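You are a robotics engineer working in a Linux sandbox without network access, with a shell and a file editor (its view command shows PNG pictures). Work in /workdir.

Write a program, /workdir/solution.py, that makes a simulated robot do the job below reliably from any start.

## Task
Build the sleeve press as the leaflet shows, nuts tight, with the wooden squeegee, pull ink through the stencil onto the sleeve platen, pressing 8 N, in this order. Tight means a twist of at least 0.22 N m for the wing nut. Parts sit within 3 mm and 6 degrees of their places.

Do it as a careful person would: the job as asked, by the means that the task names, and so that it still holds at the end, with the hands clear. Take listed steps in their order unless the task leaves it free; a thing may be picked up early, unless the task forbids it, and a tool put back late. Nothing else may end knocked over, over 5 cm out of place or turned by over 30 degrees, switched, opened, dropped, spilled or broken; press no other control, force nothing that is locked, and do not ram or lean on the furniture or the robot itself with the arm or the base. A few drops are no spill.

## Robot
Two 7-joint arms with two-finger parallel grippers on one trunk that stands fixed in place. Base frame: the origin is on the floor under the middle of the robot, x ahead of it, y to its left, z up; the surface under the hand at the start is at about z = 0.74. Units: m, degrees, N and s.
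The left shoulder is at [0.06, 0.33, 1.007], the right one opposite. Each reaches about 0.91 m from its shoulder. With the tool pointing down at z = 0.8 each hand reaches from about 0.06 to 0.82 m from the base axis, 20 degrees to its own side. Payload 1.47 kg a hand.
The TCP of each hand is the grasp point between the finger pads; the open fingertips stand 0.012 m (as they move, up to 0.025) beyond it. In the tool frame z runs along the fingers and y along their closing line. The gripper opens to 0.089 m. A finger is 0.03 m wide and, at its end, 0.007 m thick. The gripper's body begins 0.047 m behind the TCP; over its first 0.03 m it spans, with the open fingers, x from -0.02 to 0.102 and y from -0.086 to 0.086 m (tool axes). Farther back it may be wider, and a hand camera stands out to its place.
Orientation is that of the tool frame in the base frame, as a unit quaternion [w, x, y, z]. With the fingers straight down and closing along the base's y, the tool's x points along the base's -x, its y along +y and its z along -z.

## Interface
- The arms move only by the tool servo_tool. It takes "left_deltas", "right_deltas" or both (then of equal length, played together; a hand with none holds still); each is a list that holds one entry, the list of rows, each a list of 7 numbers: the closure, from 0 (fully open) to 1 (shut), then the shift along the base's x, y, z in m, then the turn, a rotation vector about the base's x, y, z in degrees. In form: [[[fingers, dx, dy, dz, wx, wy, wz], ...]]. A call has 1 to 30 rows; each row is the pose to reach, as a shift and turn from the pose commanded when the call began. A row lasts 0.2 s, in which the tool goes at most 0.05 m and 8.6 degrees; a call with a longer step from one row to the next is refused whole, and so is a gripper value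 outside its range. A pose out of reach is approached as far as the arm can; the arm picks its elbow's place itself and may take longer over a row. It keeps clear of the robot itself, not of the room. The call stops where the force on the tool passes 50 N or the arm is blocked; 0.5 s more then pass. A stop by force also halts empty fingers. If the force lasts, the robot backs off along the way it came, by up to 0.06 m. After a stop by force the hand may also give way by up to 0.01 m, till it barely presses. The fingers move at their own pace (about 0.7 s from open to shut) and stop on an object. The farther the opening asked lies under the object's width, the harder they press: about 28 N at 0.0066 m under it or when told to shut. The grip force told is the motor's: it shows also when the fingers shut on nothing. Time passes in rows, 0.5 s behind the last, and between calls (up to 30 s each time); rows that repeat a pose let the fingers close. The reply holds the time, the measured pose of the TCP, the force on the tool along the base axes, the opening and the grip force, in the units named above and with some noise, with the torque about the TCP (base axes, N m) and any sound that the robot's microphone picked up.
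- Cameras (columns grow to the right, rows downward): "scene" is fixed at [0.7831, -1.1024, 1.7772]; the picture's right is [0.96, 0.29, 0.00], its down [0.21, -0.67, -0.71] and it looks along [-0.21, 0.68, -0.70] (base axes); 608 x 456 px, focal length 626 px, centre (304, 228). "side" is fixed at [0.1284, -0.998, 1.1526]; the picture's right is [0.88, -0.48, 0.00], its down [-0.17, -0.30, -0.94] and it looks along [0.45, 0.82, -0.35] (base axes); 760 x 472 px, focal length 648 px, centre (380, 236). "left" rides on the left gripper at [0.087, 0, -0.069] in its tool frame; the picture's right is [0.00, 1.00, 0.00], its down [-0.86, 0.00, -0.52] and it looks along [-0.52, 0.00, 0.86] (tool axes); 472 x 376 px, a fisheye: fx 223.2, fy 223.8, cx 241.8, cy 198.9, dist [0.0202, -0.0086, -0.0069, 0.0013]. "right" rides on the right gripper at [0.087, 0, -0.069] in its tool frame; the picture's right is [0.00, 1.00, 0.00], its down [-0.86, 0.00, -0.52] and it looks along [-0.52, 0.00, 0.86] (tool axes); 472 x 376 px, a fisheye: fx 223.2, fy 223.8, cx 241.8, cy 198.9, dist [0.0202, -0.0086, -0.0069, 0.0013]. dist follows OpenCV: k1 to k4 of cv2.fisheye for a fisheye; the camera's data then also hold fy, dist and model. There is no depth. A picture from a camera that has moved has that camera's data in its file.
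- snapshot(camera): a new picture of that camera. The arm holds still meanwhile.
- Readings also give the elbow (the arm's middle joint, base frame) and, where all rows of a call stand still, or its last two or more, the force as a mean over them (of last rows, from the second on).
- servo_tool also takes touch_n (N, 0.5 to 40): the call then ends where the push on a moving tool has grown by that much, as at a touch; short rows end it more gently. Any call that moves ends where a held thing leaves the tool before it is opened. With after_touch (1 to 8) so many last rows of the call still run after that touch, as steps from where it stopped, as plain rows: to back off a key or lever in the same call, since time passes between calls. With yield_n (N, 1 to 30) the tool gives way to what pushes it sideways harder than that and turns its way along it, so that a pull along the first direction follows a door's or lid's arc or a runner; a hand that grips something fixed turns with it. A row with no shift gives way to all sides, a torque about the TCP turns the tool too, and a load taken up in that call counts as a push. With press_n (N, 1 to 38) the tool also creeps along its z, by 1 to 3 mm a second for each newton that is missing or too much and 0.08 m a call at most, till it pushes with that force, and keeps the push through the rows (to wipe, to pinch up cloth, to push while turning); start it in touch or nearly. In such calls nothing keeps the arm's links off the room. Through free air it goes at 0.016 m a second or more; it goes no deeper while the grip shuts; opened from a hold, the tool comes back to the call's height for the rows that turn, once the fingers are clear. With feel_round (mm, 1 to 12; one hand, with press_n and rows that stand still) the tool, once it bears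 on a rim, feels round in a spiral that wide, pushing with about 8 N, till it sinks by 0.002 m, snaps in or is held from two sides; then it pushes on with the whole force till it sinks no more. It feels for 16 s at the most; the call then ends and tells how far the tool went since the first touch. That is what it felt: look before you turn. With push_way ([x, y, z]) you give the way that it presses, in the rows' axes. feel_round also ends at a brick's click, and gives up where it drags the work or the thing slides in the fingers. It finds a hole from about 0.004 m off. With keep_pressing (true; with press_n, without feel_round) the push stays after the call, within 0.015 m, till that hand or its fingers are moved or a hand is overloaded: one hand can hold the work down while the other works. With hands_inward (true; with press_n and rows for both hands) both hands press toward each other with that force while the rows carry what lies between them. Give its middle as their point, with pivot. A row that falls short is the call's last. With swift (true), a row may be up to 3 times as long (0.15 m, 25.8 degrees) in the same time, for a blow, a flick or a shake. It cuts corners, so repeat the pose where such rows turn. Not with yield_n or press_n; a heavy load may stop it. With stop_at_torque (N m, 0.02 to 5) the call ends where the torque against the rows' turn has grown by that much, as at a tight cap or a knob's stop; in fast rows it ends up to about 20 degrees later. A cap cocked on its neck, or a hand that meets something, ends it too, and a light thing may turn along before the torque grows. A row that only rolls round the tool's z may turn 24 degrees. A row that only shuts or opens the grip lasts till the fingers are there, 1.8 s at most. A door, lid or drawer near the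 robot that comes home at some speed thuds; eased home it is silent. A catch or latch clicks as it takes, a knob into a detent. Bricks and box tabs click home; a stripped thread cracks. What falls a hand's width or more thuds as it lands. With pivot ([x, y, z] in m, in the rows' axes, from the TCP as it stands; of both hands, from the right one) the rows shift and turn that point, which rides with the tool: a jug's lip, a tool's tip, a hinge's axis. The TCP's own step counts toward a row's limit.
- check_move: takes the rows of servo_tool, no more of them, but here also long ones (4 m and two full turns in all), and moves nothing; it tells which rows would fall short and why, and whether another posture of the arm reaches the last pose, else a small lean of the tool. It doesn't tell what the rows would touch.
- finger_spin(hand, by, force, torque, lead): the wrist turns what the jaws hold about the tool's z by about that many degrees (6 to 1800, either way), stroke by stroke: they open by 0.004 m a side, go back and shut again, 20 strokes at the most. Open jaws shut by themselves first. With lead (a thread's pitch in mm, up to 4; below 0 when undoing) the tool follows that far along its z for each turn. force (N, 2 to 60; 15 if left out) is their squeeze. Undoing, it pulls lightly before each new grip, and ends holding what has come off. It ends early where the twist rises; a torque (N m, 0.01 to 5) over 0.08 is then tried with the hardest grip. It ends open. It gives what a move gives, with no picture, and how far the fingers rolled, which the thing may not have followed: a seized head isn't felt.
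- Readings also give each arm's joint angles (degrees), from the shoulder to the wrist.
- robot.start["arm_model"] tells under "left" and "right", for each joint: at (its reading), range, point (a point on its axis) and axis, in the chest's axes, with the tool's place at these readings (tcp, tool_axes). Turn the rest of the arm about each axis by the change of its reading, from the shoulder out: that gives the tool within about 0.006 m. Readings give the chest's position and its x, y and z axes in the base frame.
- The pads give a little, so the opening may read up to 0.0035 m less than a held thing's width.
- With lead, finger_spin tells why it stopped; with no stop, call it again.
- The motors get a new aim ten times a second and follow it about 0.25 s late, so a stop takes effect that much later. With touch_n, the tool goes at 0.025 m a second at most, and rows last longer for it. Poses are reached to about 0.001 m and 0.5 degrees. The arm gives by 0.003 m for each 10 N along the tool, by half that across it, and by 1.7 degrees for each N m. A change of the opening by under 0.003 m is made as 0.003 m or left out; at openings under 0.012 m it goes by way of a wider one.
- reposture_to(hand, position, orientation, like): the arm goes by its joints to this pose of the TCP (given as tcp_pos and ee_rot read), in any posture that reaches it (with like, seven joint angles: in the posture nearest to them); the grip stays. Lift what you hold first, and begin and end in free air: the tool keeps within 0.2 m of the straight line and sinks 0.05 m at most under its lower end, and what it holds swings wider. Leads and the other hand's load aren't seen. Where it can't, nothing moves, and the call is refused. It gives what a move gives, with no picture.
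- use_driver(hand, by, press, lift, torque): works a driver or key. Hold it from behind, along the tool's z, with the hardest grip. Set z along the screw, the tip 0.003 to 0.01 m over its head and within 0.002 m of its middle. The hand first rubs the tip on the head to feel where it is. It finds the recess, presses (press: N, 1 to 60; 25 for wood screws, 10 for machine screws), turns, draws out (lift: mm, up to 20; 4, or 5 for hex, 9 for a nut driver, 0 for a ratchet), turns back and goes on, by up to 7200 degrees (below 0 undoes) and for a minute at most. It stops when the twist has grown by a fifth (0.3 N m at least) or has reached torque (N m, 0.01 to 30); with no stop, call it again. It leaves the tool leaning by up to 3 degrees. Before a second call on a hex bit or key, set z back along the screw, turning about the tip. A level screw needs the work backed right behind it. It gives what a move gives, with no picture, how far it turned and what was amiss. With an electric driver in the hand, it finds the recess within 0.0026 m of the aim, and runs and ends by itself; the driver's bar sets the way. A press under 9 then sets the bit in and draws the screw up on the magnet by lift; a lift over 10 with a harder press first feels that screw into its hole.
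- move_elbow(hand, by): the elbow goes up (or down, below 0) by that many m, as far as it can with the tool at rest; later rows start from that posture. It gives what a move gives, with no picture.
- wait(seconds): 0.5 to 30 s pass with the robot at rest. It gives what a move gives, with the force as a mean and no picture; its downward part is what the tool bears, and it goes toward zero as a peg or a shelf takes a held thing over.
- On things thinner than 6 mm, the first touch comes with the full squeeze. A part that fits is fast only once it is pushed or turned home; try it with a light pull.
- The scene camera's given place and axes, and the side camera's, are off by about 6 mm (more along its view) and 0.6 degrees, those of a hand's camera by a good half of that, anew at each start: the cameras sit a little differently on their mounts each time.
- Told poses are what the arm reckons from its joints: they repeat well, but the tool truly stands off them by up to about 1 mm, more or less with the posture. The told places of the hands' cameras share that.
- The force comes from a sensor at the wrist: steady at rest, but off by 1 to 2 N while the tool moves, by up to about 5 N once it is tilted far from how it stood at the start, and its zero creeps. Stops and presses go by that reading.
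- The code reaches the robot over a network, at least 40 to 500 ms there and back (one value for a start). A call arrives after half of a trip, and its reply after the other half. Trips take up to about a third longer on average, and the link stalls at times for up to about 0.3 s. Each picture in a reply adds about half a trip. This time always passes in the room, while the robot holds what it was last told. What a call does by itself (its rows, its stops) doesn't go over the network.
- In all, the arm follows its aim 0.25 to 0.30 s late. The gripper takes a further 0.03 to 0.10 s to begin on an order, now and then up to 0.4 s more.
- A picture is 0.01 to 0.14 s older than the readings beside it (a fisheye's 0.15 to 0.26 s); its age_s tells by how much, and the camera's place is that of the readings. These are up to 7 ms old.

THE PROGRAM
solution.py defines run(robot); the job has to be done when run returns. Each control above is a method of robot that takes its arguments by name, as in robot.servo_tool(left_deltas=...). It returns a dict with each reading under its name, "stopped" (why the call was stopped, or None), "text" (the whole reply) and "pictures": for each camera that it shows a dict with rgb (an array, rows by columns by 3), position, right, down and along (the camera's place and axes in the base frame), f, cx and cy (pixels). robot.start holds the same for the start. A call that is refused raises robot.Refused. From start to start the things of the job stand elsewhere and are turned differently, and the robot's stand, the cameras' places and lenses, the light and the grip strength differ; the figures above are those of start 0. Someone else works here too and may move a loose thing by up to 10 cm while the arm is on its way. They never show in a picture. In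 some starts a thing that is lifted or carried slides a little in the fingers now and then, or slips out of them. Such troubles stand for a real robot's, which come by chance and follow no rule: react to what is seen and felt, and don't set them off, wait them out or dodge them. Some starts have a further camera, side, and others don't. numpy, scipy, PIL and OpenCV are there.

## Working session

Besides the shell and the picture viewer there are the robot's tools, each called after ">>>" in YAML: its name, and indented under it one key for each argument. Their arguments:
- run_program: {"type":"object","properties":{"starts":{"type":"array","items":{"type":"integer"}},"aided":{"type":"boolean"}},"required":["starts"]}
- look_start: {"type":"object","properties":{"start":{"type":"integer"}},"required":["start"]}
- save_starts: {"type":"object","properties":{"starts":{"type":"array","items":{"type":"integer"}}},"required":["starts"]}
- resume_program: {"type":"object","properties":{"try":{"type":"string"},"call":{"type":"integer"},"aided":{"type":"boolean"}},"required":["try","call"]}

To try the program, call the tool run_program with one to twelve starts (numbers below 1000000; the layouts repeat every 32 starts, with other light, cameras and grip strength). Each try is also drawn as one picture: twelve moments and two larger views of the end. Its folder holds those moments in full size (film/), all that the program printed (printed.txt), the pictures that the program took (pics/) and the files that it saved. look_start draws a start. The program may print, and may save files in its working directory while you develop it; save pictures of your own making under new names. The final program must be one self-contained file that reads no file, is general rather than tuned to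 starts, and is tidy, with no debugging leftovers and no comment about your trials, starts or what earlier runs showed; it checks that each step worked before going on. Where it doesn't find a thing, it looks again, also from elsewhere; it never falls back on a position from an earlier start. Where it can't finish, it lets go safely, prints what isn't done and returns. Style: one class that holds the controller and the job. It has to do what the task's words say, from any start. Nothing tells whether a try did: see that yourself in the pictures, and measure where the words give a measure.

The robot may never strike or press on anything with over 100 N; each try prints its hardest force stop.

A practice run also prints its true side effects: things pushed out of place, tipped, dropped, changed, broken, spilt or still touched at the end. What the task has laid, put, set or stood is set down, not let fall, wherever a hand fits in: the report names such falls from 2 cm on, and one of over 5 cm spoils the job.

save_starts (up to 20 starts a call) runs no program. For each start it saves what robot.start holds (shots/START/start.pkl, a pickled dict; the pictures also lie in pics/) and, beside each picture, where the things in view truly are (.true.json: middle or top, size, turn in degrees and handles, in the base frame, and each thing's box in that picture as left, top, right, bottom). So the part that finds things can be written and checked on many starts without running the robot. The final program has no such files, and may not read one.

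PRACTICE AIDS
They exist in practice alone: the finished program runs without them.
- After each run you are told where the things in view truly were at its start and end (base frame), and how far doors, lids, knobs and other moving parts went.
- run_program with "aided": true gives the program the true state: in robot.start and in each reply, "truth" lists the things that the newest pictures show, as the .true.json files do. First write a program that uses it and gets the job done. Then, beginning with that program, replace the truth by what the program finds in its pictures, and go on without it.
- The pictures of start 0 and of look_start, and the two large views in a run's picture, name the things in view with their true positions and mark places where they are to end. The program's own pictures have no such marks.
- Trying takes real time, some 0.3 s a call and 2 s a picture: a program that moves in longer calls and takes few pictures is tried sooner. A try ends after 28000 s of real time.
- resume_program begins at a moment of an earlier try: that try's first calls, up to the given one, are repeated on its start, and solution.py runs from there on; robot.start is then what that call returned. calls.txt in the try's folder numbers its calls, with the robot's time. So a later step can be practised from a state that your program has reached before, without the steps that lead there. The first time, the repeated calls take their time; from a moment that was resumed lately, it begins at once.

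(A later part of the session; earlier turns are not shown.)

```bash
cd /workdir/dev; cat p1_geo.py p2_model.py
```

```text
"""Builds the sleeve press from its loose parts and pulls one print with the squeegee.

Lengths are in mm, angles in degrees, forces in N. A pose is a 4 x 4 matrix. A part's own frame has its origin in
the middle of its underside, z up and x along its length. The press frame has its origin in the middle of the base's
top and x toward the studs.
"""
import re
from contextlib import suppress
from functools import lru_cache
from itertools import islice, product
from types import SimpleNamespace

import cv2
import numpy as np
from scipy.spatial import ConvexHull
from scipy.spatial.transform import Rotation

UP = np.array([0., 0., 1.])
DOWN = np.diag([-1., 1., -1.])
inv = np.linalg.inv
norm = np.linalg.norm


# ---------------------------------------------------------------- geometry

def rot(vector):
    return Rotation.from_rotvec(vector, degrees=True).as_matrix()


def rotvec(matrix):
    return Rotation.from_matrix(matrix).as_rotvec(degrees=True)


def unit(v):
    return v / np.maximum(norm(v, axis=-1, keepdims=True), 1e-12)


def wrap(angle, period=360):
    return (angle + period / 2) % period - period / 2


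def angle_between(a, b):
    return np.degrees(np.arccos(np.clip(np.sum(unit(a) * unit(b), axis=-1), -1, 1)))


def bearing(v):
    return np.degrees(np.arctan2(v[..., 1], v[..., 0]))


def frame(place=(0, 0, 0), turn=(0, 0, 0)):
    """A pose from a position and a rotation (vector or matrix)."""
    pose = np.eye(4)
    pose[:3, :3] = turn if np.ndim(turn) == 2 else rot(turn)
    pose[:3, 3] = place
    return pose


def apply(pose, points):
    return np.asarray(points) @ pose[:3, :3].T + pose[:3, 3]


def shifted(pose, by):
    return frame(pose[:3, 3] + by, pose[:3, :3])


def turned_about(pose, point, turn):
    return frame(point, turn) @ frame(-np.asarray(point)) @ pose


def swing(start, end):
    """The shortest rotation that takes one direction to another."""
    axis = np.cross(start, end)
    return rot((unit(axis) if norm(axis) > 1e-9 else np.array([1., 0, 0])) * angle_between(start, end))


def tool_turn(azimuth, lean=0.):
    """Tool orientation with the camera's side toward azimuth; a positive lean raises the camera."""
    return rot([0, 0, azimuth + 180]) @ rot([0, lean, 0]) @ DOWN


def twist_of(turn):
    """The azimuth that the camera's side has once the tool is swung to point straight down."""
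    return bearing(swing(turn[:, 2], -UP) @ turn[:, 0])


def box(xs, ys, zs):
    return np.array([[x, y, z] for x in xs for y in ys for z in zs], float)


def lattice(ranges, pitch):
    """Points all over the surface of a box."""
    axes = [np.linspace(a, b, int(abs(b - a) // pitch) + 2) for a, b in ranges]
    grid = np.stack(np.meshgrid(*axes, indexing='ij'), axis=-1)
    surface = np.ones(grid.shape[:3], bool)
    surface[1:-1, 1:-1, 1:-1] = False
    return grid[surface]


def lathe(profile, x=0., y=0., sides=32):
    """A convex solid of revolution from (radius, height) pairs."""
    angles = np.arange(sides) * 2 * np.pi / sides
    return np.array([[x + r * np.cos(a), y + r * np.sin(a), z] for r, z in profile for a in angles])


def slab(outline, thickness, side=1):
    """A convex plate in the x-z plane from (x, z) pairs, mirrored in x if side is -1."""
    return np.array([[side * x, y, z] for x, z in outline for y in (-thickness / 2, thickness / 2)], float)


def fingertip(opening):
    """How far the fingertips stand beyond the TCP."""
    return np.sqrt(51.1 ** 2 - (opening / 2 - 10) ** 2) - 25.6


# ---------------------------------------------------------------- models

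def make_shape(pieces, rims=(), pitch=1.5):
    """A rigid thing made of coloured convex solids, with points along its edges for matching against pictures.

    A rim is the mouth of a hole: (x, y, z, radius, 1 if it faces up or -1 if it faces down).
    """
    colours, solids = zip(*pieces)
    faces, edges = [], []
    for solid in solids:
        hull = ConvexHull(solid)
        faces.append(np.unique(hull.equations.round(5), axis=0))
        for i, (corners, neighbours) in enumerate(zip(hull.simplices, hull.neighbors)):
            for k, j in enumerate(neighbours):
                first, second = hull.equations[i, :3], hull.equations[j, :3]
                if j > i and first @ second < 0.9999:
                    a, b = solid[np.delete(corners, k)]
                    count = max(1, round(norm(b - a) / pitch))
                    edges += [[a + (b - a) * (n + 0.5) / count, unit(b - a), first, second] for n in range(count)]
    creases = len(edges)
    for x, y, z, radius, facing in rims:
        for a in np.linspace(0, 2 * np.pi, 20, endpoint=False):
            edges.append([[x + radius * np.cos(a), y + radius * np.sin(a), z], [-np.sin(a), np.cos(a), 0],
                          facing * UP, facing * UP])
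    edge, tangent, first, second = np.array(edges).transpose(1, 0, 2)
    sharp = np.sum(first * second, axis=1) < 0.8
    sharp[creases:] = True
    points = np.vstack(solids)
    centre = (points.min(0) + points.max(0)) / 2
    return SimpleNamespace(colours=colours, solids=solids, points=points, centre=centre, faces=faces, edge=edge,
                           radius=norm(points - centre, axis=1).max(), tangent=tangent, first=first, second=second,
                           sharp=sharp)


def hides(shape, points, eye):
    """Which of the points the shape hides from the eye; all in its own frame."""
    hidden = np.zeros(len(points), bool)
    for faces in shape.faces:
        height = points @ faces[:, :3].T + faces[:, 3]
        rate = (eye - points) @ faces[:, :3].T
        crossing = -height / np.where(abs(rate) < 1e-9, 1e-9, rate)
        hidden |= np.where(rate < 0, crossing, 0).max(1).clip(0) < np.where(rate >= 0, crossing, 1).min(1)
    return hidden


def visible_edges(shape, eye):
    """The shape's edge points that are seen from the eye, and which of them lie on an outline."""
    first = np.sum(shape.first * (eye - shape.edge), axis=1)
    second = np.sum(shape.second * (eye - shape.edge), axis=1)
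    outline = first * second < 0
    index = np.flatnonzero(outline | (shape.sharp & (first > 0) & (second > 0)))
    index = index[~hides(shape, shape.edge[index] + 0.25 * unit(shape.first[index] + shape.second[index]), eye)]
    return index, outline[index]


def holes(xs, radius, bottom=None, top=None):
    return [(x, 0, z, radius, facing) for x in xs for z, facing in ((bottom, -1), (top, 1)) if z is not None]


TABLE_LEVEL, BOARD_LEVEL, TABLE_EDGE = -30, -18, -204
STAND_DEPTH, STAND_WIDTH, STAND_HEIGHT = 194, 420, 265
POSTS = [(60, -365), (60, -421)]
STUDS = [(105, -105), (105, 105)]
PEGS = [(-110, -55), (-110, 55)]
WING = [(8, 3.5), (16, 6.5), (19, 13.5), (18, 20), (12.5, 20), (7.5, 9.5)]
HANDLE = [(-28, 25), (28, 25), (28, 71), (24, 75), (-24, 75), (-28, 71)]
CHEEK = [(9, 0), (29, 0), (29, 19), (19, 23), (9, 19)]
MESH = box((-100, 100), (-75, 75), [0.5])

BASE = make_shape([('walnut', box((-130, 130), (-140, 140), (-18, 0)))]
                  + [('metal', lathe([(4, 0), (4, 42), (3, 44)], x, y, 16)) for x, y in STUDS]
                  + [('metal', lathe([(4, 0), (4, 19), (2, 26)], x, 0, 16)) for x in (-45, 35)]
                  + [('metal', lathe([(3.75, 0), (3.75, 6), (1.5, 12)], x, y, 16)) for x, y in PEGS], pitch=4)
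BOARD = make_shape([('board', box((-165, 165), (-450, 450), (TABLE_LEVEL, BOARD_LEVEL)))]
                   + [('pine', box((40 + s * 6, 40 + s * 20), (175, 245), (BOARD_LEVEL, 1))) for s in (1, -1)]
                   + [('pine', box((x - 9, x + 9), (275, 435), (BOARD_LEVEL, -10))) for x in (-55, 125)]
                   + [('pine', lathe([(r, BOARD_LEVEL), (r, top)], x, y, 12))
                      for x, y in POSTS for r, top in ((7, -9), (3.5, 1))], pitch=20)
SHAPES = {
    'spacer': make_shape([('black', lathe([(10, 0), (10, 18)]))], holes([0], 4.5, 0, 18)),
    'rail': make_shape([('redwood', box((-125, 125), (-19, 19), (0, 12)))]
                       + [('metal', lathe([(2.5, 12), (2.5, 19), (1.5, 21)], x, 0, 8)) for x in (-20, 20)],
                       holes([-105, 105], 5, 0, 12), pitch=3),
    'washer': make_shape([('metal', lathe([(12, 0), (12, 3)]))], holes([0], 4.5, 0, 3)),
    'nut': make_shape([('metal', lathe([(8, 0), (8, 10)], sides=24))] + [('metal', slab(WING, 3, s)) for s in (1, -1)],
                      holes([0], 4, 0, 10), pitch=1.2),
    'fork': make_shape([('yellow', box((-29, 29), (-8, 8), (0, 4)))]
                       + [('yellow', slab(CHEEK, 16, s)) for s in (1, -1)], holes([-20, 20], 3.5, 0)),
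    'riser': make_shape([('pine', box((-58, 58), (-18, 18), (0, 17)))], holes([-40, 40], 5, 0, 17), pitch=2.5),
    'platen': make_shape([('black', box((-75, 75), (-28, 28), (9, 12))), ('pine', box((-75, 75), (-28, 28), (0, 9)))],
                         holes([-40, 40], 5, 0), pitch=3),
    'pad': make_shape([('blue', lathe([(15, 0), (15, 30)])),
                       ('metal', lathe([(3, 30), (3, 38), (1.2, 43)], sides=12))], holes([0], 4, 0)),
    'screen': make_shape([('metal', box((-100, 100), (s * 57, s * 75), (0, 18))) for s in (1, -1)]
                         + [('metal', box((s * 82, s * 100), (-75, 75), (0, 18))) for s in (1, -1)]
                         + [('metal', box((100, 118), (-7, 7), (9, 17)))], pitch=4),
    'squeegee': make_shape([('redwood', slab(HANDLE, 22)),
                            ('yellow', box((-30, 30), (-4, 4), (0, 25)))], pitch=2),
}

# The ways in which each part can rest: (tilt about its x, roll about its z, the turn after which it looks the same).
RESTS = {
    'spacer': [(0, 0, 0), (90, 0, 180)],
    'rail': [(0, 0, 180)],
    'washer': [(0, 0, 0)],
    'nut': [(0, 0, 180), (90, 0, 360), (92, 18, 360), (92, -18, 360), (119, 0, 360), (180, 0, 180)],
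    'fork': [(0, 0, 180), (90, 0, 360), (90, 90, 360), (180, 0, 180)],
    'riser': [(0, 0, 180), (90, 0, 180)],
    'platen': [(0, 0, 180)],
    'pad': [(0, 0, 0), (90, 0, 360)],
    'screen': [(0, 0, 360)],
    'squeegee': [(0, 0, 180), (90, 0, 360), (90, 90, 360), (180, 0, 180)],
}

# Each material's log brightness and two log tints relative to the board's, then their spreads.
COLOURS = {
    'board': ((-0.03, 0, 0), (0.16, 0.018, 0.011)),
    'table': ((-0.17, -0.27, -0.11), (0.3, 0.028, 0.022)),
    'walnut': ((-0.55, 0.02, 0.09), (0.17, 0.045, 0.016)),
    'redwood': ((-0.46, 0.16, 0.125), (0.19, 0.06, 0.025)),
    'pine': ((-0.2, 0.19, 0), (0.22, 0.04, 0.02)),
    'black': ((-0.95, -0.24, 0.03), (0.22, 0.06, 0.02)),
    'metal': ((0, -0.2, 0.02), (0.28, 0.06, 0.017)),
    'blue': ((-0.35, -0.84, -0.11), (0.3, 0.13, 0.06)),
    'yellow': ((-0.25, 0.7, -0.36), (0.32, 0.2, 0.13)),
}
LOOKALIKES = [{'metal', 'black'}, {'black', 'blue'}, {'redwood', 'pine'}, {'pine', 'yellow'}]
TINTS = np.array([[1 / 3, 1 / 3, 1 / 3], [0.55, 0.28, -0.83], [0.83, -1.38, 0.55]], np.float32)


OPEN, WRIST_HEIGHT, WRIST_OFFSET = 88.8, 247, 76
CAMERA = np.array([87., 0, -69])


def gripper_boxes(narrowest, widest):
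    """Boxes in the tool frame round the fingers as they move between two openings, then round the rest of the hand."""
    tip, half = fingertip(narrowest), widest / 2
    fingers, rest = [], []
    for s in (1, -1):
        fingers += [((-15.5, 15.5), (s * narrowest / 2, s * (half + 7)), (tip - 40, tip)),
                    ((-7.5, 7.5), (s * (half + 7), s * (half + 15)), (tip - 40, tip - 12))]
        rest += [((-15, 15), (s * half, s * (half + 24)), (tip - 60, tip - 36)),
                 ((-13, 13), (s * half, s * (half + 44)), (-95, tip - 58))]
    rest += [((-26, 26), (-53, 53), (-95, -47)), ((-39, 39), (-53, 53), (-200, -95)),
             ((-58, -34), (-19, 19), (-122, -86)), ((70, 114), (-20, 20), (-108, -62))]
    return fingers, rest


@lru_cache(maxsize=64)
def gripper_points(narrowest, widest):
    """Points on the fingers, then on the rest of the hand and wherever the wrist may be, in the tool frame."""
    fingers, rest = gripper_boxes(narrowest, widest)
    wrist = [rot([0, 0, a]) @ ([WRIST_OFFSET, 0, -WRIST_HEIGHT] + rot([0, b, 0]) @ [45, 0, 0])
             for a in range(-125, 126, 10) for b in range(0, 360, 30)]
    return np.vstack([lattice(b, 4) for b in fingers]), np.vstack([lattice(b, 12) for b in rest] + [wrist])


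# ---------------------------------------------------------------- the lie of the ground

MAP_CORNER, MAP_CELL, MAP_SIZE = np.array([-300., -640]), 2, (640, 380)


def ground_level(points):
    """The height of the table, board or base under points of the press frame."""
    x, y = abs(points[..., 0]), abs(points[..., 1])
    return np.where((x < 130) & (y < 140), 0, np.where((x < 165) & (y < 450), BOARD_LEVEL, TABLE_LEVEL))


def stand_level(stand, points, margin):
    """The height of the leaflet's stand, whose face leans back, within a margin of points of the press frame."""
    x, y, _ = np.moveaxis(apply(inv(stand), points), -1, 0)
    rise = np.clip(2 * (x + STAND_DEPTH / 2 + margin), 0, STAND_HEIGHT + margin)
    return TABLE_LEVEL + rise * (abs(y) < STAND_WIDTH / 2 + margin)


def disc(radius):
    return cv2.getStructuringElement(cv2.MORPH_ELLIPSE, (2 * round(radius / MAP_CELL) + 1,) * 2)


def height_maps(base, stand, things):
    """How high things stand over the press frame: exactly, with a narrow margin round them and with a wide one."""
    heights = np.full(MAP_SIZE, TABLE_LEVEL, np.float32)
    solids = [apply(inv(base) @ pose, solid) for shape, pose in [(BOARD, base), (BASE, base), *things]
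              for solid in shape.solids + (MESH,) * (shape is SHAPES['screen'])]
    for solid in sorted(solids, key=lambda solid: solid[:, 2].max()):
        paint(heights, (solid[:, :2] - MAP_CORNER) / MAP_CELL, round(solid[:, 2].max(), 1))
    y, x = np.indices(MAP_SIZE) * MAP_CELL + MAP_CORNER[::-1, None, None]
    with_stand = np.maximum(heights, np.float32(stand_level(stand, np.dstack([x, y, 0 * x]), 4)))
    return SimpleNamespace(base=base, back=inv(base), stand=stand, things=things, tops=heights, exact=with_stand,
                           narrow=cv2.dilate(with_stand, disc(2)), wide=cv2.dilate(with_stand, disc(8)))


def height_under(heights, points):
    cells = ((points[..., :2] - MAP_CORNER) / MAP_CELL).round().astype(int).clip(0, np.array(MAP_SIZE[::-1]) - 1)
    return heights[cells[..., 1], cells[..., 0]]
```

```bash
cd /workdir/dev; cat p3_vis.py
```

```text
# ---------------------------------------------------------------- pictures

def make_view(picture, mount=np.eye(4)):
    """One picture of a hand camera. `told` is the camera's pose as the robot tells it, `pose` the corrected one."""
    axes = Rotation.from_matrix(np.transpose([picture['right'], picture['down'], picture['along']]))
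    told = frame(np.array(picture['position']) * 1000, axes.as_matrix())
    view = SimpleNamespace(told=told, pose=told @ mount, image=np.asarray(picture['rgb'], np.float32),
                           focal=np.array([picture['f'], picture['fy']]), lens=[*picture['dist'][::-1], 1],
                           middle=np.array([picture['cx'], picture['cy']]) - 0.5, chances=None, creases=True)
    view.usable = np.zeros(view.image.shape[:2], np.uint8)
    view.usable[3:-3, 3:-3] = pixel_rays(view)[3:-3, 3:-3, 2] > 0.51
    return view


def project(view, points, pose=None):
    pose = view.pose if pose is None else pose
    ray = (points - pose[:3, 3]) @ pose[:3, :3]
    across = np.hypot(ray[..., 0], ray[..., 1]) + 1e-9
    angle = np.arctan2(across, ray[..., 2]).clip(0, 1.5)
    return ray[..., :2] * (angle * np.polyval(view.lens, angle ** 2) / across)[..., None] * view.focal + view.middle


def pixel_rays(view):
    """Each pixel's direction in the camera's frame."""
    flat = (np.stack(np.indices(view.image.shape[:2])[::-1], axis=-1) - view.middle) / view.focal
    angles = np.linspace(0, 1.5, 200)
    angle = np.interp(norm(flat, axis=-1), angles * np.polyval(view.lens, angles ** 2), angles)
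    return np.dstack([unit(flat) * np.sin(angle)[..., None], np.cos(angle)])


def paint(canvas, pixels, value, margin=0):
    """Fills the convex hull of the pixel positions."""
    outline = cv2.convexHull((pixels * 8).round().astype(np.int32))
    cv2.fillConvexPoly(canvas, outline, value, shift=3)
    if margin:
        cv2.polylines(canvas, [outline], True, value, 2 * margin + 1, shift=3)


def sample(image, pixels):
    """The image's values at any array of pixel positions; 0 outside it."""
    shape = pixels.shape[:-1]
    if not pixels.size:
        return np.zeros(shape + image.shape[2:], image.dtype)
    grid = pixels.reshape(shape[0], -1, 2).astype(np.float32)
    return cv2.remap(image, grid, None, cv2.INTER_LINEAR).reshape(shape + image.shape[2:])


def match_edges(shape, pose, view, reach, others=()):
    """Pairs the shape's visible edge points with the picture's edges within `reach` pixels of them."""
    eye = view.pose[:3, 3]
    index, outline = visible_edges(shape, apply(inv(pose), eye))
    points = apply(pose, shape.edge[index])
    pixels = project(view, points)
    keep = (sample(view.usable, pixels) > 0) & (outline | view.creases)
    for other, other_pose in others:
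        back = inv(other_pose)
        keep &= ~hides(other, apply(back, points + 0.5 * unit(eye - points)), apply(back, eye))
    index, points, pixels = index[keep], points[keep], pixels[keep]
    along = unit(project(view, points + 0.1 * shape.tangent[index] @ pose[:3, :3].T) - pixels)
    across = along[:, ::-1] * [1, -1]
    steps = np.arange(-reach - 1, reach + 1.1, 0.5)
    line = pixels[:, None] + across[:, None] * steps[:, None]
    values = sum(sample(view.image, line + k * along[:, None]) for k in (-1, 0, 1)) / 3
    slope = norm(values[:, 3:] + values[:, 2:-1] - values[:, 1:-2] - values[:, :-3], axis=2) / 2
    steps = (steps[3:] + steps[:-3]) / 2
    peak = (slope[:, 1:-1] >= slope[:, 2:]) & (slope[:, 1:-1] > slope[:, :-2])
    merit = peak * np.sqrt(slope[:, 1:-1]) * np.exp(-0.5 * (steps[1:-1] / reach) ** 2)
    best, rows = merit.argmax(1) + 1, np.arange(len(index))
    before, at, after = (slope[rows, best + k] for k in (-1, 0, 1))
    offset = steps[best] + 0.25 * (before - after) / np.minimum(before - 2 * at + after, -1e-6)
    weight = np.clip(at / 15, 0, 1) * peak[rows, best - 1]
    return SimpleNamespace(view=view, points=shape.edge[index], across=across, offset=offset, weight=weight,
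                           found=pixels + across * offset[:, None], outline=outline[keep])


def misfit(match, pose, camera=None):
    return np.sum((project(match.view, apply(pose, match.points), camera) - match.found) * match.across, axis=1)


def robust_step(errors, values, weights, spread, scale):
    """One Gauss-Newton step on `values` that is little swayed by errors over `scale`; `spread` is their prior."""
    start = errors(values)
    slopes = np.stack([(errors(values + 0.01 * e) - start) / 0.01 for e in np.eye(len(values))], axis=1)
    stiffness = 1 / np.square(spread)
    step = np.zeros(len(values))
    for _ in range(4):
        trust = weights / (1 + ((start + slopes @ step) / scale) ** 2)
        step = -np.linalg.solve(slopes.T @ (slopes * trust[:, None]) + np.diag(stiffness),
                                slopes.T @ (trust * start) + stiffness * values)
    return values + step


def edge_support(matches):
    """The share of the outline that has a clear edge right on it in the pictures."""
    hits = np.concatenate([(m.weight * np.exp(-0.5 * (m.offset / 0.7) ** 2))[m.outline] for m in matches])
    return hits.sum() / max(len(hits), 20)


def refine(shape, pose, views, spread=(5, 5, 2, 10, 10, 10), reaches=(4, 3, 2, 2, 1.5), others=()):
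    """Moves a shape until its edges lie on those of the pictures. Returns its pose and its edge support."""
    centre = apply(pose, shape.centre)

    def moved(v):
        return shifted(turned_about(pose, centre, v[3:]), v[:3])

    values = np.zeros(6)
    for reach in reaches:
        matches = [match_edges(shape, moved(values), view, reach, others) for view in views]
        values = robust_step(lambda v: np.concatenate([misfit(m, moved(v)) for m in matches]), values,
                             np.concatenate([m.weight for m in matches]), spread, reach / 4)
    return moved(values), edge_support(matches)


def calibrate(views, base, mount, height_spread, reaches):
    """Finds how a hand camera really sits on its mount, together with the base's pose, from pictures of the base."""
    def unpack(v):
        return mount @ frame(v[:3], v[3:6]), shifted(turned_about(base, base[:3, 3], v[9] * UP), v[6:9])

    def errors(v):
        new_mount, new_base = unpack(v)
        return np.concatenate([misfit(m, new_base, m.view.told @ new_mount) for m in matches])

    values = np.zeros(10)
    for reach in reaches:
        matches = [match_edges(BASE, unpack(values)[1], view, reach) for view in views]
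        values = robust_step(errors, values, np.concatenate([m.weight for m in matches]),
                             [4, 4, 4, 0.5, 0.5, 0.5, 20, 20, height_spread, 5], reach / 4)
        for view in views:
            view.pose = view.told @ unpack(values)[0]
    return (*unpack(values), edge_support(matches))


def plane_grid(centre, half, pitch):
    """A square grid of points on a level plane; rows run along y and columns along x."""
    steps = np.arange(-half, half + 1) * pitch
    return centre + np.stack([*np.meshgrid(steps, steps), np.zeros((len(steps),) * 2)], axis=-1)


def colour_features(view):
    return np.log(cv2.GaussianBlur(view.image, (0, 0), 0.8) + 8) @ TINTS.T


def find_base(views, level):
    """A rough pose of the press: a dark square on a long, light board that is redder than the table."""
    pitch, centre = 4, np.array([520., 0, level])
    grid = plane_grid(centre, 200, pitch)
    x, y = (plane_grid(np.zeros(3), 130, pitch)[..., k] for k in (0, 1))
    best = -np.inf, None
    layers = []
    for view in views:
        pixels = project(view, grid)
        seen = sample(view.usable, pixels).astype(np.float32)
        features = sample(colour_features(view), pixels)
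        for weights in ([1, 0, -4], [0, 0, 4]):
            value = features @ np.float32(weights)
            around = cv2.GaussianBlur(value * seen, (0, 0), 5) / (cv2.GaussianBlur(seen, (0, 0), 5) + 1e-6)
            layers.append(seen * np.clip(value - around, -0.15, 0.15))
    for yaw in range(-30, 31, 3):
        u, v, _ = np.moveaxis(np.stack([x, y, 0 * x], axis=-1) @ rot([0, 0, yaw]), -1, 0)
        out_of_base = np.maximum(abs(u) - 130, abs(v) - 140)
        out_of_board = np.maximum(abs(u) - 165, abs(v) - 450)
        templates = [np.sign(d) * (abs(d) < 16) for d in (out_of_base, -out_of_board)]
        score = sum(cv2.matchTemplate(sum(layers[k::2]), templates[k].astype(np.float32), cv2.TM_CCORR) * weight
                    for k, weight in enumerate((1, 0.4)))
        _, top, _, (column, row) = cv2.minMaxLoc(score)
        if top > best[0]:
            best = top, frame(grid[row + 130, column + 130], [0, 0, yaw])
    return best[1]


def footing(view, pose, level):
    """The x and y at which each pixel's ray meets a level of a frame."""
    camera = inv(pose) @ view.pose
    rays = pixel_rays(view) @ camera[:3, :3].T
    return [camera[k, 3] + rays[..., k] * (level - camera[2, 3]) / np.minimum(rays[..., 2], -1e-3) for k in (0, 1)]


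def backdrop(view, base):
    """What lies behind each pixel: 1 the table, 2 the board, 3 the base, 0 anything else."""
    labels = np.zeros(view.usable.shape, np.uint8)
    for label, level, near, far, wide in ((1, TABLE_LEVEL, TABLE_EDGE + 2, 330, 620), (2, BOARD_LEVEL, -165, 165, 450),
                                          (3, 0, -130, 130, 140)):
        x, y = footing(view, base, level)
        labels[(x > near) & (x < far) & (abs(y) < wide)] = label
    return labels


def colour_chances(view, base):
    """For each material, how likely each pixel is to show it. Table, board and base serve as the white balance."""
    if view.chances is None:
        features, view.backdrop = colour_features(view), backdrop(view, base)
        ground = (view.backdrop * view.usable)[::4, ::4]
        excess = features[::4, ::4] - np.float32([COLOURS[k][0] for k in ('board', 'table', 'board', 'walnut')])[ground]
        worth = np.float32([0, 0.1, 1, 0.5])[ground]
        trials = excess[ground > 0][::max(1, np.count_nonzero(ground) // 60)]

        def trust(light):
            return worth * np.exp(-0.5 * np.square((excess - light) / np.float32([0.3, 0.04, 0.03])).sum(2))

        light = usual = max(trials, key=lambda trial: trust(trial).sum(), default=np.zeros(3, np.float32))
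        for _ in range(3):
            weight = trust(light)
            usual = (excess * weight[..., None]).sum((0, 1)) / (weight.sum() + 1e-6)
            light = ((cv2.GaussianBlur(excess * weight[..., None], (0, 0), 8) + 0.01 * usual)
                     / (cv2.GaussianBlur(weight, (0, 0), 8) + 0.01)[..., None])
        features -= cv2.resize(light, features.shape[1::-1])
        odds = {name: (1 + np.square((features - mean) / spread).sum(2) / 6) ** -4.5 / spread.prod()
                for name, (mean, spread) in zip(COLOURS, np.float32(list(COLOURS.values())))}
        total = sum(odds.values()) + 0.1
        view.chances = {name: value / total for name, value in odds.items()}
    return view.chances


def find_stand(views, base):
    """The pose of the leaflet's stand in the press frame: the wide oblong behind the board where no table shows."""
    pitch = 4
    grid = plane_grid(np.array([310., 0, TABLE_LEVEL]), 100, pitch)
    table = np.zeros(grid.shape[:2], np.float32)
    for view in views:
        pixels = project(view, apply(base, grid))
        table = np.maximum(table, sample(colour_chances(view, base)['table'] * view.usable, pixels))
    table = (2 * table - 1) * (grid[..., 0] > 172)
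    best = -np.inf, None
    for yaw in range(-18, 19, 2):
        x, y, _ = np.moveaxis(plane_grid(np.zeros(3), 65, pitch) @ rot([0, 0, yaw]), -1, 0)
        outside = np.maximum(-x - STAND_DEPTH / 2, abs(y) - STAND_WIDTH / 2)
        template = np.sign(outside) * (abs(outside) < 20) * (x < 0)
        _, top, _, (column, row) = cv2.minMaxLoc(cv2.matchTemplate(table, np.float32(template), cv2.TM_CCORR))
        if top > best[0]:
            best = top, frame(grid[row + 65, column + 65], [0, 0, yaw])
    return best[1]


def evidence(view, ground, colour):
    """Per pixel: from 1 where the colour is seen to -1 where it isn't; nearer 0 where other things may deceive."""
    base, telling, in_sight = ground.base, view.usable.copy(), np.ones_like(view.usable)
    values = 2 * colour_chances(view, base)[colour] - 1
    alike = {colour}.union(*(group for group in LOOKALIKES if colour in group))
    if colour in ('metal', 'black'):
        telling[(view.backdrop == 0) & (values > -0.5)] = 0
    if colour == 'metal':
        x, y = footing(view, base @ ground.stand, 0)
        telling[(x > -STAND_DEPTH / 2 - 4) & (abs(y) < STAND_WIDTH / 2 + 60) & (values > -0.5)] = 0
    if colour == 'redwood':
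        rim = np.zeros_like(telling)
        paint(rim, project(view, apply(base, lattice([(-130, 130), (-140, 140), (BOARD_LEVEL, 0)], 30))), 1, 2)
        telling[rim > cv2.erode(np.uint8(view.backdrop == 3), np.ones((7, 7)))] = 0
    for solid, own in zip(BASE.solids + BOARD.solids, BASE.colours + BOARD.colours):
        if own == colour:
            paint(telling, project(view, apply(base, solid)), 0, 1)
    for shape, pose in ground.things:
        paint(telling if shape.colours[0] in alike else in_sight, project(view, apply(pose, shape.edge)), 0, 1)
        for solid, own in zip(shape.solids, shape.colours):
            if own in alike:
                paint(telling, project(view, apply(pose, solid)), 0, 1)
        if colour == 'metal' and shape is SHAPES['platen']:
            top = np.zeros_like(telling)
            paint(top, project(view, apply(pose, lattice([(-73, 73), (-26, 26), (12, 12)], 20))), 1)
            if np.any(top := top * view.usable > 0):
                brightness = colour_features(view)[top, 0]
                values[top], telling[top] = np.clip((brightness - np.median(brightness) - 0.3) / 0.1, -1, 1), 1
    return np.where(in_sight | (values > 0), values, 0.2 * values) * telling


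def colour_view(view, seen):
    """A stand-in for a view that shows only the outlines of a part's colours."""
    image = np.dstack(list(seen.values())) * 20
    usable = cv2.erode(np.uint8(image[..., 0] != 0), np.ones((5, 5)))
    return SimpleNamespace(**{**vars(view), 'image': image, 'usable': usable, 'creases': False})


def silhouettes(shape, pose, eye, centre, half, pitch):
    """For each of the shape's colours, where it shows when cast from the eye onto a plane_grid."""
    names = list(dict.fromkeys(shape.colours))
    canvas = np.zeros((2 * half + 1,) * 2, np.uint8)
    solids = [apply(pose, solid) - eye for solid in shape.solids]
    for k in np.argsort([-norm(solid.mean(0)) for solid in solids]):
        cast = eye[:2] + solids[k][:, :2] * (centre[2] - eye[2]) / solids[k][:, 2:]
        paint(canvas, (cast - centre[:2]) / pitch + half, names.index(shape.colours[k]) + 1)
    return {name: np.float32(canvas == k + 1) for k, name in enumerate(names)}


def sharpness(view, point):
    """A weight for what a view tells about a place: little from afar, nothing from low down."""
    ray = view.pose[:3, 3] - point
    return (unit(ray)[..., 2] > 0.45) * unit(ray)[..., 2] * (100 / norm(ray, axis=-1)) ** 2


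def overlap(shape, pose, views, maps):
    """How well the shape's silhouettes agree with the colours in the pictures, from 0 to 1."""
    centre, pitch = apply(pose, shape.centre), max(0.7, shape.radius / 60)
    half = int(1.6 * shape.radius / pitch) + 8
    shared = joint = whole = 1e-6
    for view, seen in zip(views, maps):
        pixels, weight = project(view, plane_grid(centre, half, pitch)), sharpness(view, centre)
        masks = silhouettes(shape, pose, view.pose[:3, 3], centre, half, pitch)
        body = sum(masks.values())
        fringe = cv2.dilate(body, np.ones((17, 17))) - body
        for colour, mask in masks.items():
            values = sample(seen[colour], pixels)
            shared += weight * np.sum(mask * values.clip(0))
            joint += weight * np.sum(mask * abs(values) + fringe * values.clip(0) * (colour == shape.colours[0]))
            whole += weight * mask.sum()
    return shared / max(joint, 0.25 * whole)


def resting(shape, foot, tilt, roll, yaw):
    """The pose in which a shape rests on level ground with its middle over `foot`."""
    turn = rot([0, 0, yaw]) @ rot([tilt, 0, 0]) @ rot([0, 0, roll])
    return frame(foot - [*(turn @ shape.centre)[:2], np.min(shape.points @ turn[2])], turn)


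def guesses(name, views, maps, foot, reach):
    """Resting poses of a part within `reach` of a point on the ground that best explain the colours seen there."""
    shape, found = SHAPES[name], []
    pitch = max(1., shape.radius / 35)
    half, slack = int(1.5 * shape.radius / pitch) + 3, int(reach / pitch)
    for tilt, roll, period in RESTS[name]:
        centre = np.append(foot[:2], apply(resting(shape, foot, tilt, roll, 0), shape.solids[0])[:, 2].mean())
        grid = plane_grid(centre, half + slack, pitch)
        patches = [{colour: sample(image, project(view, grid)) for colour, image in seen.items()}
                   for view, seen in zip(views, maps)]
        scored = []
        for yaw in np.arange(0, period or 1, 15 if shape.radius < 40 else 6):
            pose, score = resting(shape, foot, tilt, roll, yaw), 0
            for view, patch in zip(views, patches):
                for colour, mask in silhouettes(shape, pose, view.pose[:3, 3], centre, half, pitch).items():
                    score = score + sharpness(view, centre) * cv2.matchTemplate(patch[colour], mask, cv2.TM_CCORR)
            _, top, _, place = cv2.minMaxLoc(np.float32(score))
            scored.append((top, shifted(pose, [*(np.array(place) - slack) * pitch, 0])))
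        peaks = [entry for k, entry in enumerate(scored)
                 if entry[0] >= max(scored[k - 1][0], scored[(k + 1) % len(scored)][0])]
        found += sorted(peaks, key=lambda entry: -entry[0])[:2]
    return found


def levels_at(place, name, ground):
    """The heights in the press frame of the surfaces that a part at this place may rest on."""
    if name == 'washer' and min(norm(place[:2] - post) for post in POSTS) < 15:
        return [-9]
    levels, counts = np.unique(height_under(ground.tops, plane_grid(place, 3, 5)), return_counts=True)
    return [*{*levels[counts > 5], float(ground_level(place))}] + [-10] * (name == 'screen')


def at_edge(name, pose):
    """Whether a part at a pose in the press frame lies at an edge of the board or the base."""
    return bool(np.ptp(ground_level(apply(pose, SHAPES[name].points)[:, None] + box((-4, 4), (-4, 4), [0]))))


def freedoms(name, pose, ground):
    """How far a fit may move a resting part, each with a doubt: it can tilt only where something may prop it up."""
    give = {'nut': 2, 'washer': 0.5}.get(name, 0.05)
    uneven = np.ptp(height_under(ground.narrow, apply(ground.back @ pose, SHAPES[name].edge))) > 1
    doubts = [0.05] if at_edge(name, ground.back @ pose) else [0.15] if uneven else []
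    return [((5, 5, 0.5, give, give, 10), 0)] + [((5, 5, 4, 10, 10, 10), doubt) for doubt in doubts]


def settled(name, pose, ground):
    """A fitted pose, moved up or down onto what lies under it if that is close."""
    points = apply(ground.back @ pose, SHAPES[name].edge)
    levels = [*levels_at(points.mean(0), name, ground), ground_level(points)]
    gap = min((np.min(points[:, 2] - level) for level in levels), key=abs)
    return shifted(pose, -UP * gap * (abs(gap) < 3.5))


def hot_spots(name, views, maps, ground, near, reach):
    """Places in the press frame where patches of a part's colour and size show, the clearest first."""
    shape, pitch = SHAPES[name], 3
    blur = {'rail': 4, 'riser': 5, 'platen': 7, 'screen': 25}.get(name, 2)
    grid = plane_grid(UP * shape.centre[2], 190, pitch)[:, 115:-95]
    grid[..., 2] += height_under(cv2.morphologyEx(ground.tops, cv2.MORPH_OPEN, disc(14)), grid)
    x, y, points = grid[..., 0], grid[..., 1], apply(ground.base, grid)
    colours = shape.colours[:2 if name == 'squeegee' else 1]
    values = [np.max([sample(seen[colour], project(view, points)) for colour in colours], axis=0)
              for view, seen in zip(views, maps)]
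    weights = [sharpness(view, points) for view in views]
    heat = (sum(w * v.clip(0) for w, v in zip(weights, values))
            / (sum(w * abs(v) for w, v in zip(weights, values)) + 0.02))
    before_stand = apply(inv(ground.stand), grid)[..., 0] < -STAND_DEPTH / 2 - 2
    heat *= (x > TABLE_EDGE - 5) & (before_stand | (abs(y) > 340) | (name == 'rail'))
    heat = cv2.GaussianBlur(np.float32(heat), (0, 0), blur)
    heat -= cv2.GaussianBlur(heat, (0, 0), 3 * blur) * (name != 'screen')
    if near is not None:
        heat *= norm(points[..., :2] - near[:2], axis=-1) < reach
    least = max(0.03, 0.25 * heat.max())
    while heat.max() > least:
        column, row = cv2.minMaxLoc(heat)[3]
        cv2.circle(heat, (column, row), int((5 + 1.4 * shape.radius) / pitch), 0, -1)
        yield grid[row, column]


def locate(name, views, ground, near=None, reach=0, expected=()):
    """Looks for a part, everywhere or within `reach` of a place, and at poses where it may be expected.

    Returns what might be it, the likeliest first.
    """
    def clearest(point):
        worth = [sharpness(view, point) * sample(view.usable, project(view, point[None]))[0] for view in views]
        rank = [k for k in np.argsort(worth)[::-1][:4] if worth[k] > 0]
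        return [views[k] for k in rank], [maps[k] for k in rank]

    def fitted(start, spread, doubt, chosen, seen):
        pose, support = refine(shape, start, chosen, spread, (3, 2, 2, 1.5), [(BASE, base), *ground.things])
        agreement, pose = overlap(shape, pose, chosen, seen), settled(name, pose, ground)
        return SimpleNamespace(pose=pose, centre=apply(pose, shape.centre), agreement=agreement, support=support,
                               merit=agreement + support - doubt)

    shape, base = SHAPES[name], ground.base
    maps = [{colour: evidence(view, ground, colour) for colour in dict.fromkeys(shape.colours)} for view in views]
    found = [fitted(pose, (2, 2, 3, 3, 3, 10), 0, views, maps) for pose in expected]
    for place in islice(hot_spots(name, views, maps, ground, near, reach), 2 if shape.radius > 35 else 6):
        chosen, seen = clearest(apply(base, place))
        outlines = [colour_view(*pair) for pair in zip(chosen, seen)]
        options = [guess for level in levels_at(place, name, ground) if chosen
                   for guess in guesses(name, chosen, seen, apply(base, [*place[:2], level]), 8 + 0.8 * shape.radius)]
        options.sort(key=lambda guess: -guess[0])
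        for guess in [pose for score, pose in options[:9] if score >= options[0][0] - 0.4 * abs(options[0][0])]:
            for spread, doubt in freedoms(name, guess, ground):
                start, _ = refine(shape, guess, outlines, spread, (12, 10, 7, 5) if shape.radius > 35 else (6, 4))
                found.append(fitted(start, spread, doubt, chosen, seen))
    distinct = []
    for fit in sorted(found, key=lambda fit: -fit.merit):
        if all(norm(fit.centre - other.centre) > 0.9 * shape.radius for other in distinct):
            distinct.append(fit)
    return distinct


def stencil_patch(view, screen):
    """The colours in and round the stencil's opening, one row for each square millimetre."""
    grid = plane_grid(np.zeros(3), 23, 1)[7:-7]
    return cv2.GaussianBlur(sample(view.image, project(view, apply(screen, grid))), (0, 0), 1.5).reshape(-1, 3) + 8


def inked_share(before, after):
    """How much of the opening, through which the black platen showed before, has turned red."""
    opening = before[:, 0] <= np.percentile(before[:, 0], 20)
    return np.mean((after[:, 0] / after[:, 1] > 1.25 * before[:, 0] / before[:, 1])[opening])
```

```bash
cd /workdir/dev; cat lg.py; echo ------; cat t51.py; echo ------; cat t52b.py; echo -----; cat t70.py; echo ----; cat t69.py; echo; cat build.sh dbg.py
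```

```text
from mk import *
import json
def rundir(x): return '/workdir/runs/'+x if os.path.isdir('/workdir/runs/'+x) else sorted(glob.glob(f'/workdir/runs/{x}*'))[-1]
def load(x):
    r=rundir(x); L=[]
    with open(r+'/log.pkl','rb') as f:
        while True:
            try: L.append(pickle.load(f))
            except Exception: break
    st={}
    for l in L:
        if 'r' in l and l['m']!='check_move': st={**st,**l['r']}; l['r']=st
    return r,L
def picture(r,k):
    f=[f for f in sorted(glob.glob(r+'/pics/*.png'),key=lambda f:int(os.path.basename(f).split('_')[0])) if not os.path.basename(f).startswith('000')][k-1]
    p=json.load(open(f[:-3]+'json')); p['rgb']=cv2.imread(f)[...,::-1].copy(); return p
def after(L,n): return [l for l in L if l['m']=='after' and l['n']<=n][-1]
def viewat(r,L,n):
    l=[l for l in L if l['n']==n and l['m']=='snapshot'][0]; h=l['k']['camera']; a=[x for x in L if x['m']=='after' and x['k']=='get_bearings']
    return mkview(dict(pic=picture(r,l['pic']),tag=n,r=l['r'],cam=h),a[0]['mount'][h] if a else np.eye(4))
def snaps(L,a,b): return [l['n'] for l in L if l['m']=='snapshot' and a<=l['n']<=b]
def show(L,a,b):
    for l in L:
        if a<=l['n']<=b and l['m']=='servo_tool':
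            h=[k for k in l['k'] if k.endswith('deltas')][0][:-7]; r=l['r']; T=toolpose(r,h); B=after(L,max(l['n'],60))['base']; rows=np.array(l['k'][h+'_deltas'][0])
            print(l['n'],'%.1f'%r['time'],h[0],len(rows),'d',(rows[-1,1:4]*1e3).round(1),'at',apply(inv(B),T[:3,3]).round(1),'tw%.0f'%twist_of(T[:3,:3]),'F',r[h+'_contact_force'],'M',r[h+'_moment'],'w%.1f'%(r[h+'_width']*1e3),'q7 %.0f'%r[h+'_joint angles'][6],(r['stopped'] or '')[:45],[s for s in('thud','snap','click','crack') if s in r['text']])
def joints(L,a,b):
    for l in L:
        if a<=l['n']<=b and l['m']=='servo_tool':
            h=[k for k in l['k'] if k.endswith('deltas')][0][:-7]; r=l['r']; T=toolpose(r,h); rows=np.array(l['k'][h+'_deltas'][0])
            print(l['n'],h[0],len(rows),'d',(rows[-1,1:4]*1e3).round().astype(int),'%.0f'%rows[-1,6],'at',T[:3,3].round().astype(int),'tw%.0f l%.0f'%(twist_of(T[:3,:3]),180-tilt_of(T)),'q',np.round(r[h+'_joint angles']).astype(int).tolist(),'e',np.round(np.array(r[h+'_elbow'])*1e3).astype(int).tolist(),(r['stopped'] or '')[30:70],'OUT' if 'out of reach' in r['text'] else '')
------
# close-look regression on logged inspections: t51.py runs out [half]
import lg, glob, sys, re, time, inspect as I
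from lg import *
NEW='ground' in I.signature(locate).parameters; out={}
D=sorted(sum((glob.glob(f'/workdir/runs/{x}_*') for x in sys.argv[1].split(',')),[]))
for d in D[int(sys.argv[3])::2]:
    r,L=load(d.split('/')[-1]); tr=''.join(x for x in open(d+'/trace.txt') if ' refine ' not in x and ' park' not in x)
    for m in re.finditer(r'#(\d+) +inspect (\w+)<(\S+) (\S+) (\S+)\|[^\n]*\n[^\n]*#(\d+) +locate',tr):
        n0,name,n1=int(m[1]),m[2],int(m[6]); a=after(L,n0); B=a['base']; V=[viewat(r,L,n) for n in snaps(L,n0+1,n1)]
        if len(V)!=3: continue
        c=apply(B,[float(m[k]) for k in(3,4,5)]); P=[p for p in a['parts'] if p['pose'] is not None]
        me=min((p for p in P if p['name']==name),key=lambda p:norm(p['pose'][:3,3]-c),default=None)
        others=[(SHAPES[p['name']],p['pose']) for p in P if p is not me]; t0=time.process_time()
        F=locate(name,V,height_maps(B,frame((290,0,-30)),others),c,130) if NEW else locate(name,V,B,others,c,130)
        F=sorted(F,key=lambda f:norm(f.centre-c)/500-f.merit); T=[t for v in V for t in v.truth if t['name'].endswith(name)]
        if not F or not T: out[d[-3:],n1,name]=None; continue
        f=F[0]; t=min(T,key=lambda t:norm(f.centre-np.array(t['centre'])*1e3))
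        out[d[-3:],n1,name]=(round(f.agreement,2),round(f.support,2),round(norm(f.centre-np.array(t['centre'])*1e3),1),round(tilt_of(f.pose)),t.get('tilt'),round(time.process_time()-t0,1))
pickle.dump(out,open(f'/tmp/{sys.argv[2]}{sys.argv[3]}.pkl','wb'))
------
import pickle,numpy as np,sys
x=sys.argv[1]; d={**pickle.load(open(f'/tmp/{x}0.pkl','rb')),**pickle.load(open(f'/tmp/{x}1.pkl','rb'))}
print(len(d),'mean cpu',np.mean([v[-1] for v in d.values() if v]))
for k,v in d.items():
    if v is None or v[2]>2.5 or v[0]+v[1]<1.1 or (v[4] is not None and min(abs(v[3]-v[4]),abs(180-v[3]-v[4]))>10): print(k,v and [float(x) if x is not None else x for x in v])
-----
# estimated stand foot over an ortho picture of the table
from lg import *
import sys
rows=[]; S={}
for d in sorted(glob.glob('/workdir/runs/040_*')):
    r,L=load(d.split('/')[-1]); a=[l for l in L if l['m']=='after' and l['k']=='get_bearings'][0]; B=a['base']
    V=[viewat(r,L,n) for n in snaps(L,0,a['n'])][2:]; st=find_stand(V,B); S[d.split('/')[-1]]=st
    foot=apply(st,[[-97,y,0] for y in (-210,0,210)]); print(d[-3:],foot[:,:2].round().astype(int).tolist())
    x,y=np.meshgrid(np.arange(150,270,.7),np.arange(-300,300,.7),indexing='ij'); P=apply(B,np.dstack([x,y,0*x+TABLE_LEVEL]))
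    ims=[cv2.remap(v.image,project(v,P).astype('float32'),None,cv2.INTER_LINEAR)[...,::-1] for v in (V[2],V[9])]
    im=np.where((y<0)[...,None],*ims).clip(0,255).astype('uint8').copy()
    for t in np.linspace(0,1,40):
        p=foot[0]+(foot[2]-foot[0])*t; cv2.circle(im,(int((p[1]+300)/.7),int((p[0]-150)/.7)),1,(0,0,255),-1)
    rows.append(im)
pickle.dump(S,open('/tmp/stands.pkl','wb'))
cv2.imwrite('/workdir/view/a.png',np.hstack([np.vstack(rows[:6]),np.vstack(rows[6:])]))
----
from lg import *
r,L=load('040_start603'); a=after(L,170); B=a['base']; print(B[:3,3])
P=np.array([630,38,749.]); print(apply(inv(B),P))
out=[]
for n in snaps(L,160,330):
    v=viewat(r,L,n); d=norm(v.pose[:3,3]-P); uv=project(v,P[None])[0]
    if d<330 and 20<uv[0]<450 and 15<uv[1]<330:
        im=crop(v,P,170,280); cv2.putText(im,f'{n} d{d:.0f}',(2,14),0,.5,(0,255,255)); out.append(im)
out=out[:15]; out+=[0*out[0]]*(-len(out)%5)
cv2.imwrite('/workdir/view/a.png',np.vstack([np.hstack(out[i:i+5]) for i in range(0,len(out),5)]))

cd /workdir/dev; cat p1_geo.py p2_model.py p3_vis.py p4_plan.py p5_job.py > ../solution.py
[ "$1" = dbg ] && cat dbg.py >> ../solution.py
python -m py_compile ../solution.py && wc -l ../solution.py


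# ---- development wrapper (not part of the final program)
import pickle as _pickle, time as _time, traceback as _tb, resource as _res
_LOG = open('log.pkl', 'wb'); _TR = open('trace.txt', 'w'); _S = SimpleNamespace(n=0, pics=0, depth=0, job=None, truth=[], capped=False)
def _note(*a):
    print('%6.1f #%d %s' % (_S.job.state['time'] if _S.job else 0, _S.n, ' ' * _S.depth), *a, file=_TR, flush=True)
class _Robot:
    def __init__(s, r): s._r = r; s.start = r.start; s.Refused = r.Refused
    def __getattr__(s, m):
        def call(**k):
            _S.n += 1
            if _S.job and _S.job.state['time'] > _CAP and not _S.capped: _S.capped = True; raise KeyError('cap')
            try: r = getattr(s._r, m)(**k)
            except s._r.Refused as e: _note('REFUSED', m, str(e)[:200]); raise
            if m == 'snapshot': _S.pics += 1; _S.truth = r.get('truth') or []
            if m == 'check_move' and 'short' in r['text']: _note('check', r['text'][:150])
            _pickle.dump(dict(n=_S.n, m=m, k=k, pic=_S.pics, r={a: b for a, b in r.items() if a != 'pictures'}), _LOG); _LOG.flush()
            return r
        return call
def _fmt(x):
    j = _S.job
    if isinstance(x, np.ndarray) and x.shape == (4, 4):
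        p = x if j.base is None else inv(j.base) @ x
        return '<%.1f %.1f %.1f|%.0f>' % (*p[:3, 3], min(tilt_of(p), 180 - tilt_of(p)))
    if isinstance(x, SimpleNamespace):
        if hasattr(x, 'name'): return x.name + (_fmt(x.pose) + ' t%.0f' % tilt_of(x.pose) if x.pose is not None else '?')
        if hasattr(x, 'place'): return 'plan(%s %s>%s c%.1f)' % (_fmt(x.grasp), 'fit' if x.goal is not None else 'stage', _fmt(x.place), x.cost)
        if hasattr(x, 'in_part'): return 'grasp(%s w%d l%d g%d)' % (x.hand, x.width, x.lean, x.grounded)
        return 'ns'
    if isinstance(x, (float, np.floating)): return '%.1f' % x
    if isinstance(x, (list, tuple, range)): return '[%d]' % len(x)
    return '' if callable(x) else str(x)
def _trace(name, quiet=False):
    f = getattr(PressBuilder, name)
    def g(self, *a, **k):
        if not quiet: _note(name, *map(_fmt, a))
        _S.depth += 1; t = _time.process_time()
        try: r = f(self, *a, **k)
        except Exception as e:
            _S.depth -= 1; _note('!!', name, str(e)[:120]); raise
        _S.depth -= 1
        if quiet or name in ('plan', 'find', 'inspect', 'click', 'come_over', 'tighten'):
            _note('=', name, *(map(_fmt, a) if quiet or name == 'inspect' else ()), '->', _fmt(r), 'F', self.reading('contact_force'), 'M%.2f' % self.reading('moment')[2], 'w%.1f' % (self.reading('width') * 1e3), _fmt(self.tool()) if quiet else 'cpu%.1f' % (_time.process_time() - t))
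        _pickle.dump(dict(n=_S.n, m='after', k=name, pic=_S.pics, base=self.base, mount=dict(self.mount), hand=self.hand, parts=[dict(vars(p)) for p in self.parts], load=self.load and (self.load.part.name, self.load.grasp.in_part)), _LOG)
        return r
    setattr(PressBuilder, name, g)
for _n in 'get_bearings survey inspect find plan nudge pick set_down untangle insert click come_over screw_down tighten pull put_away take_stock confirm sweep_platen comb park'.split():
    if hasattr(PressBuilder, _n): _trace(_n)
for _n in 'descend grip spin touch_base sight_base sink feel_round'.split(): _trace(_n, True)
_refine = refine
def refine(shape, pose, views, *a, **k):
    import sys
    r = _refine(shape, pose, views, *a, **k); who = sys._getframe(1).f_code.co_name
    if who != 'locate':
        c = apply(r[0], shape.centre); t = min(_S.truth, key=lambda t: norm(np.array(t['centre']) * 1e3 - c), default=None)
        _note('refine', who, 'moved', (c - apply(pose, shape.centre)).round(1), 'turn', rotvec(r[0][:3, :3] @ pose[:3, :3].T).round(1), 'sup %.2f' % r[1], t and ('vs %s %s t%s' % (t['name'], (c - np.array(t['centre']) * 1e3).round(1), t.get('tilt'))))
    return r
_locate = locate
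def locate(name, *a, **k):
    r = _locate(name, *a, **k)
    _note('locate', name, ['%s %.2f+%.2f' % (_fmt(f.pose), f.agreement, f.support) for f in r[:3]])
    return r
import os as _os
_START = int(_os.getcwd().rsplit('start', 1)[1]); _CAP = 1e9
exec(open('/workdir/dev/variant.py').read())
def run(robot):
    _S.job = PressBuilder(_Robot(robot))
    try: _S.job.work()
    except KeyError as e: _note(_tb.format_exc()); print('stopped', e)
    except Exception: _note(_tb.format_exc()); print(_tb.format_exc()[-600:])
    print('t=%.0f calls=%d pics=%d cpu=%.0f mem=%d' % (_S.job.state['time'], _S.n, _S.pics, _time.process_time(), _res.getrusage(0).ru_maxrss / 1e3))
```

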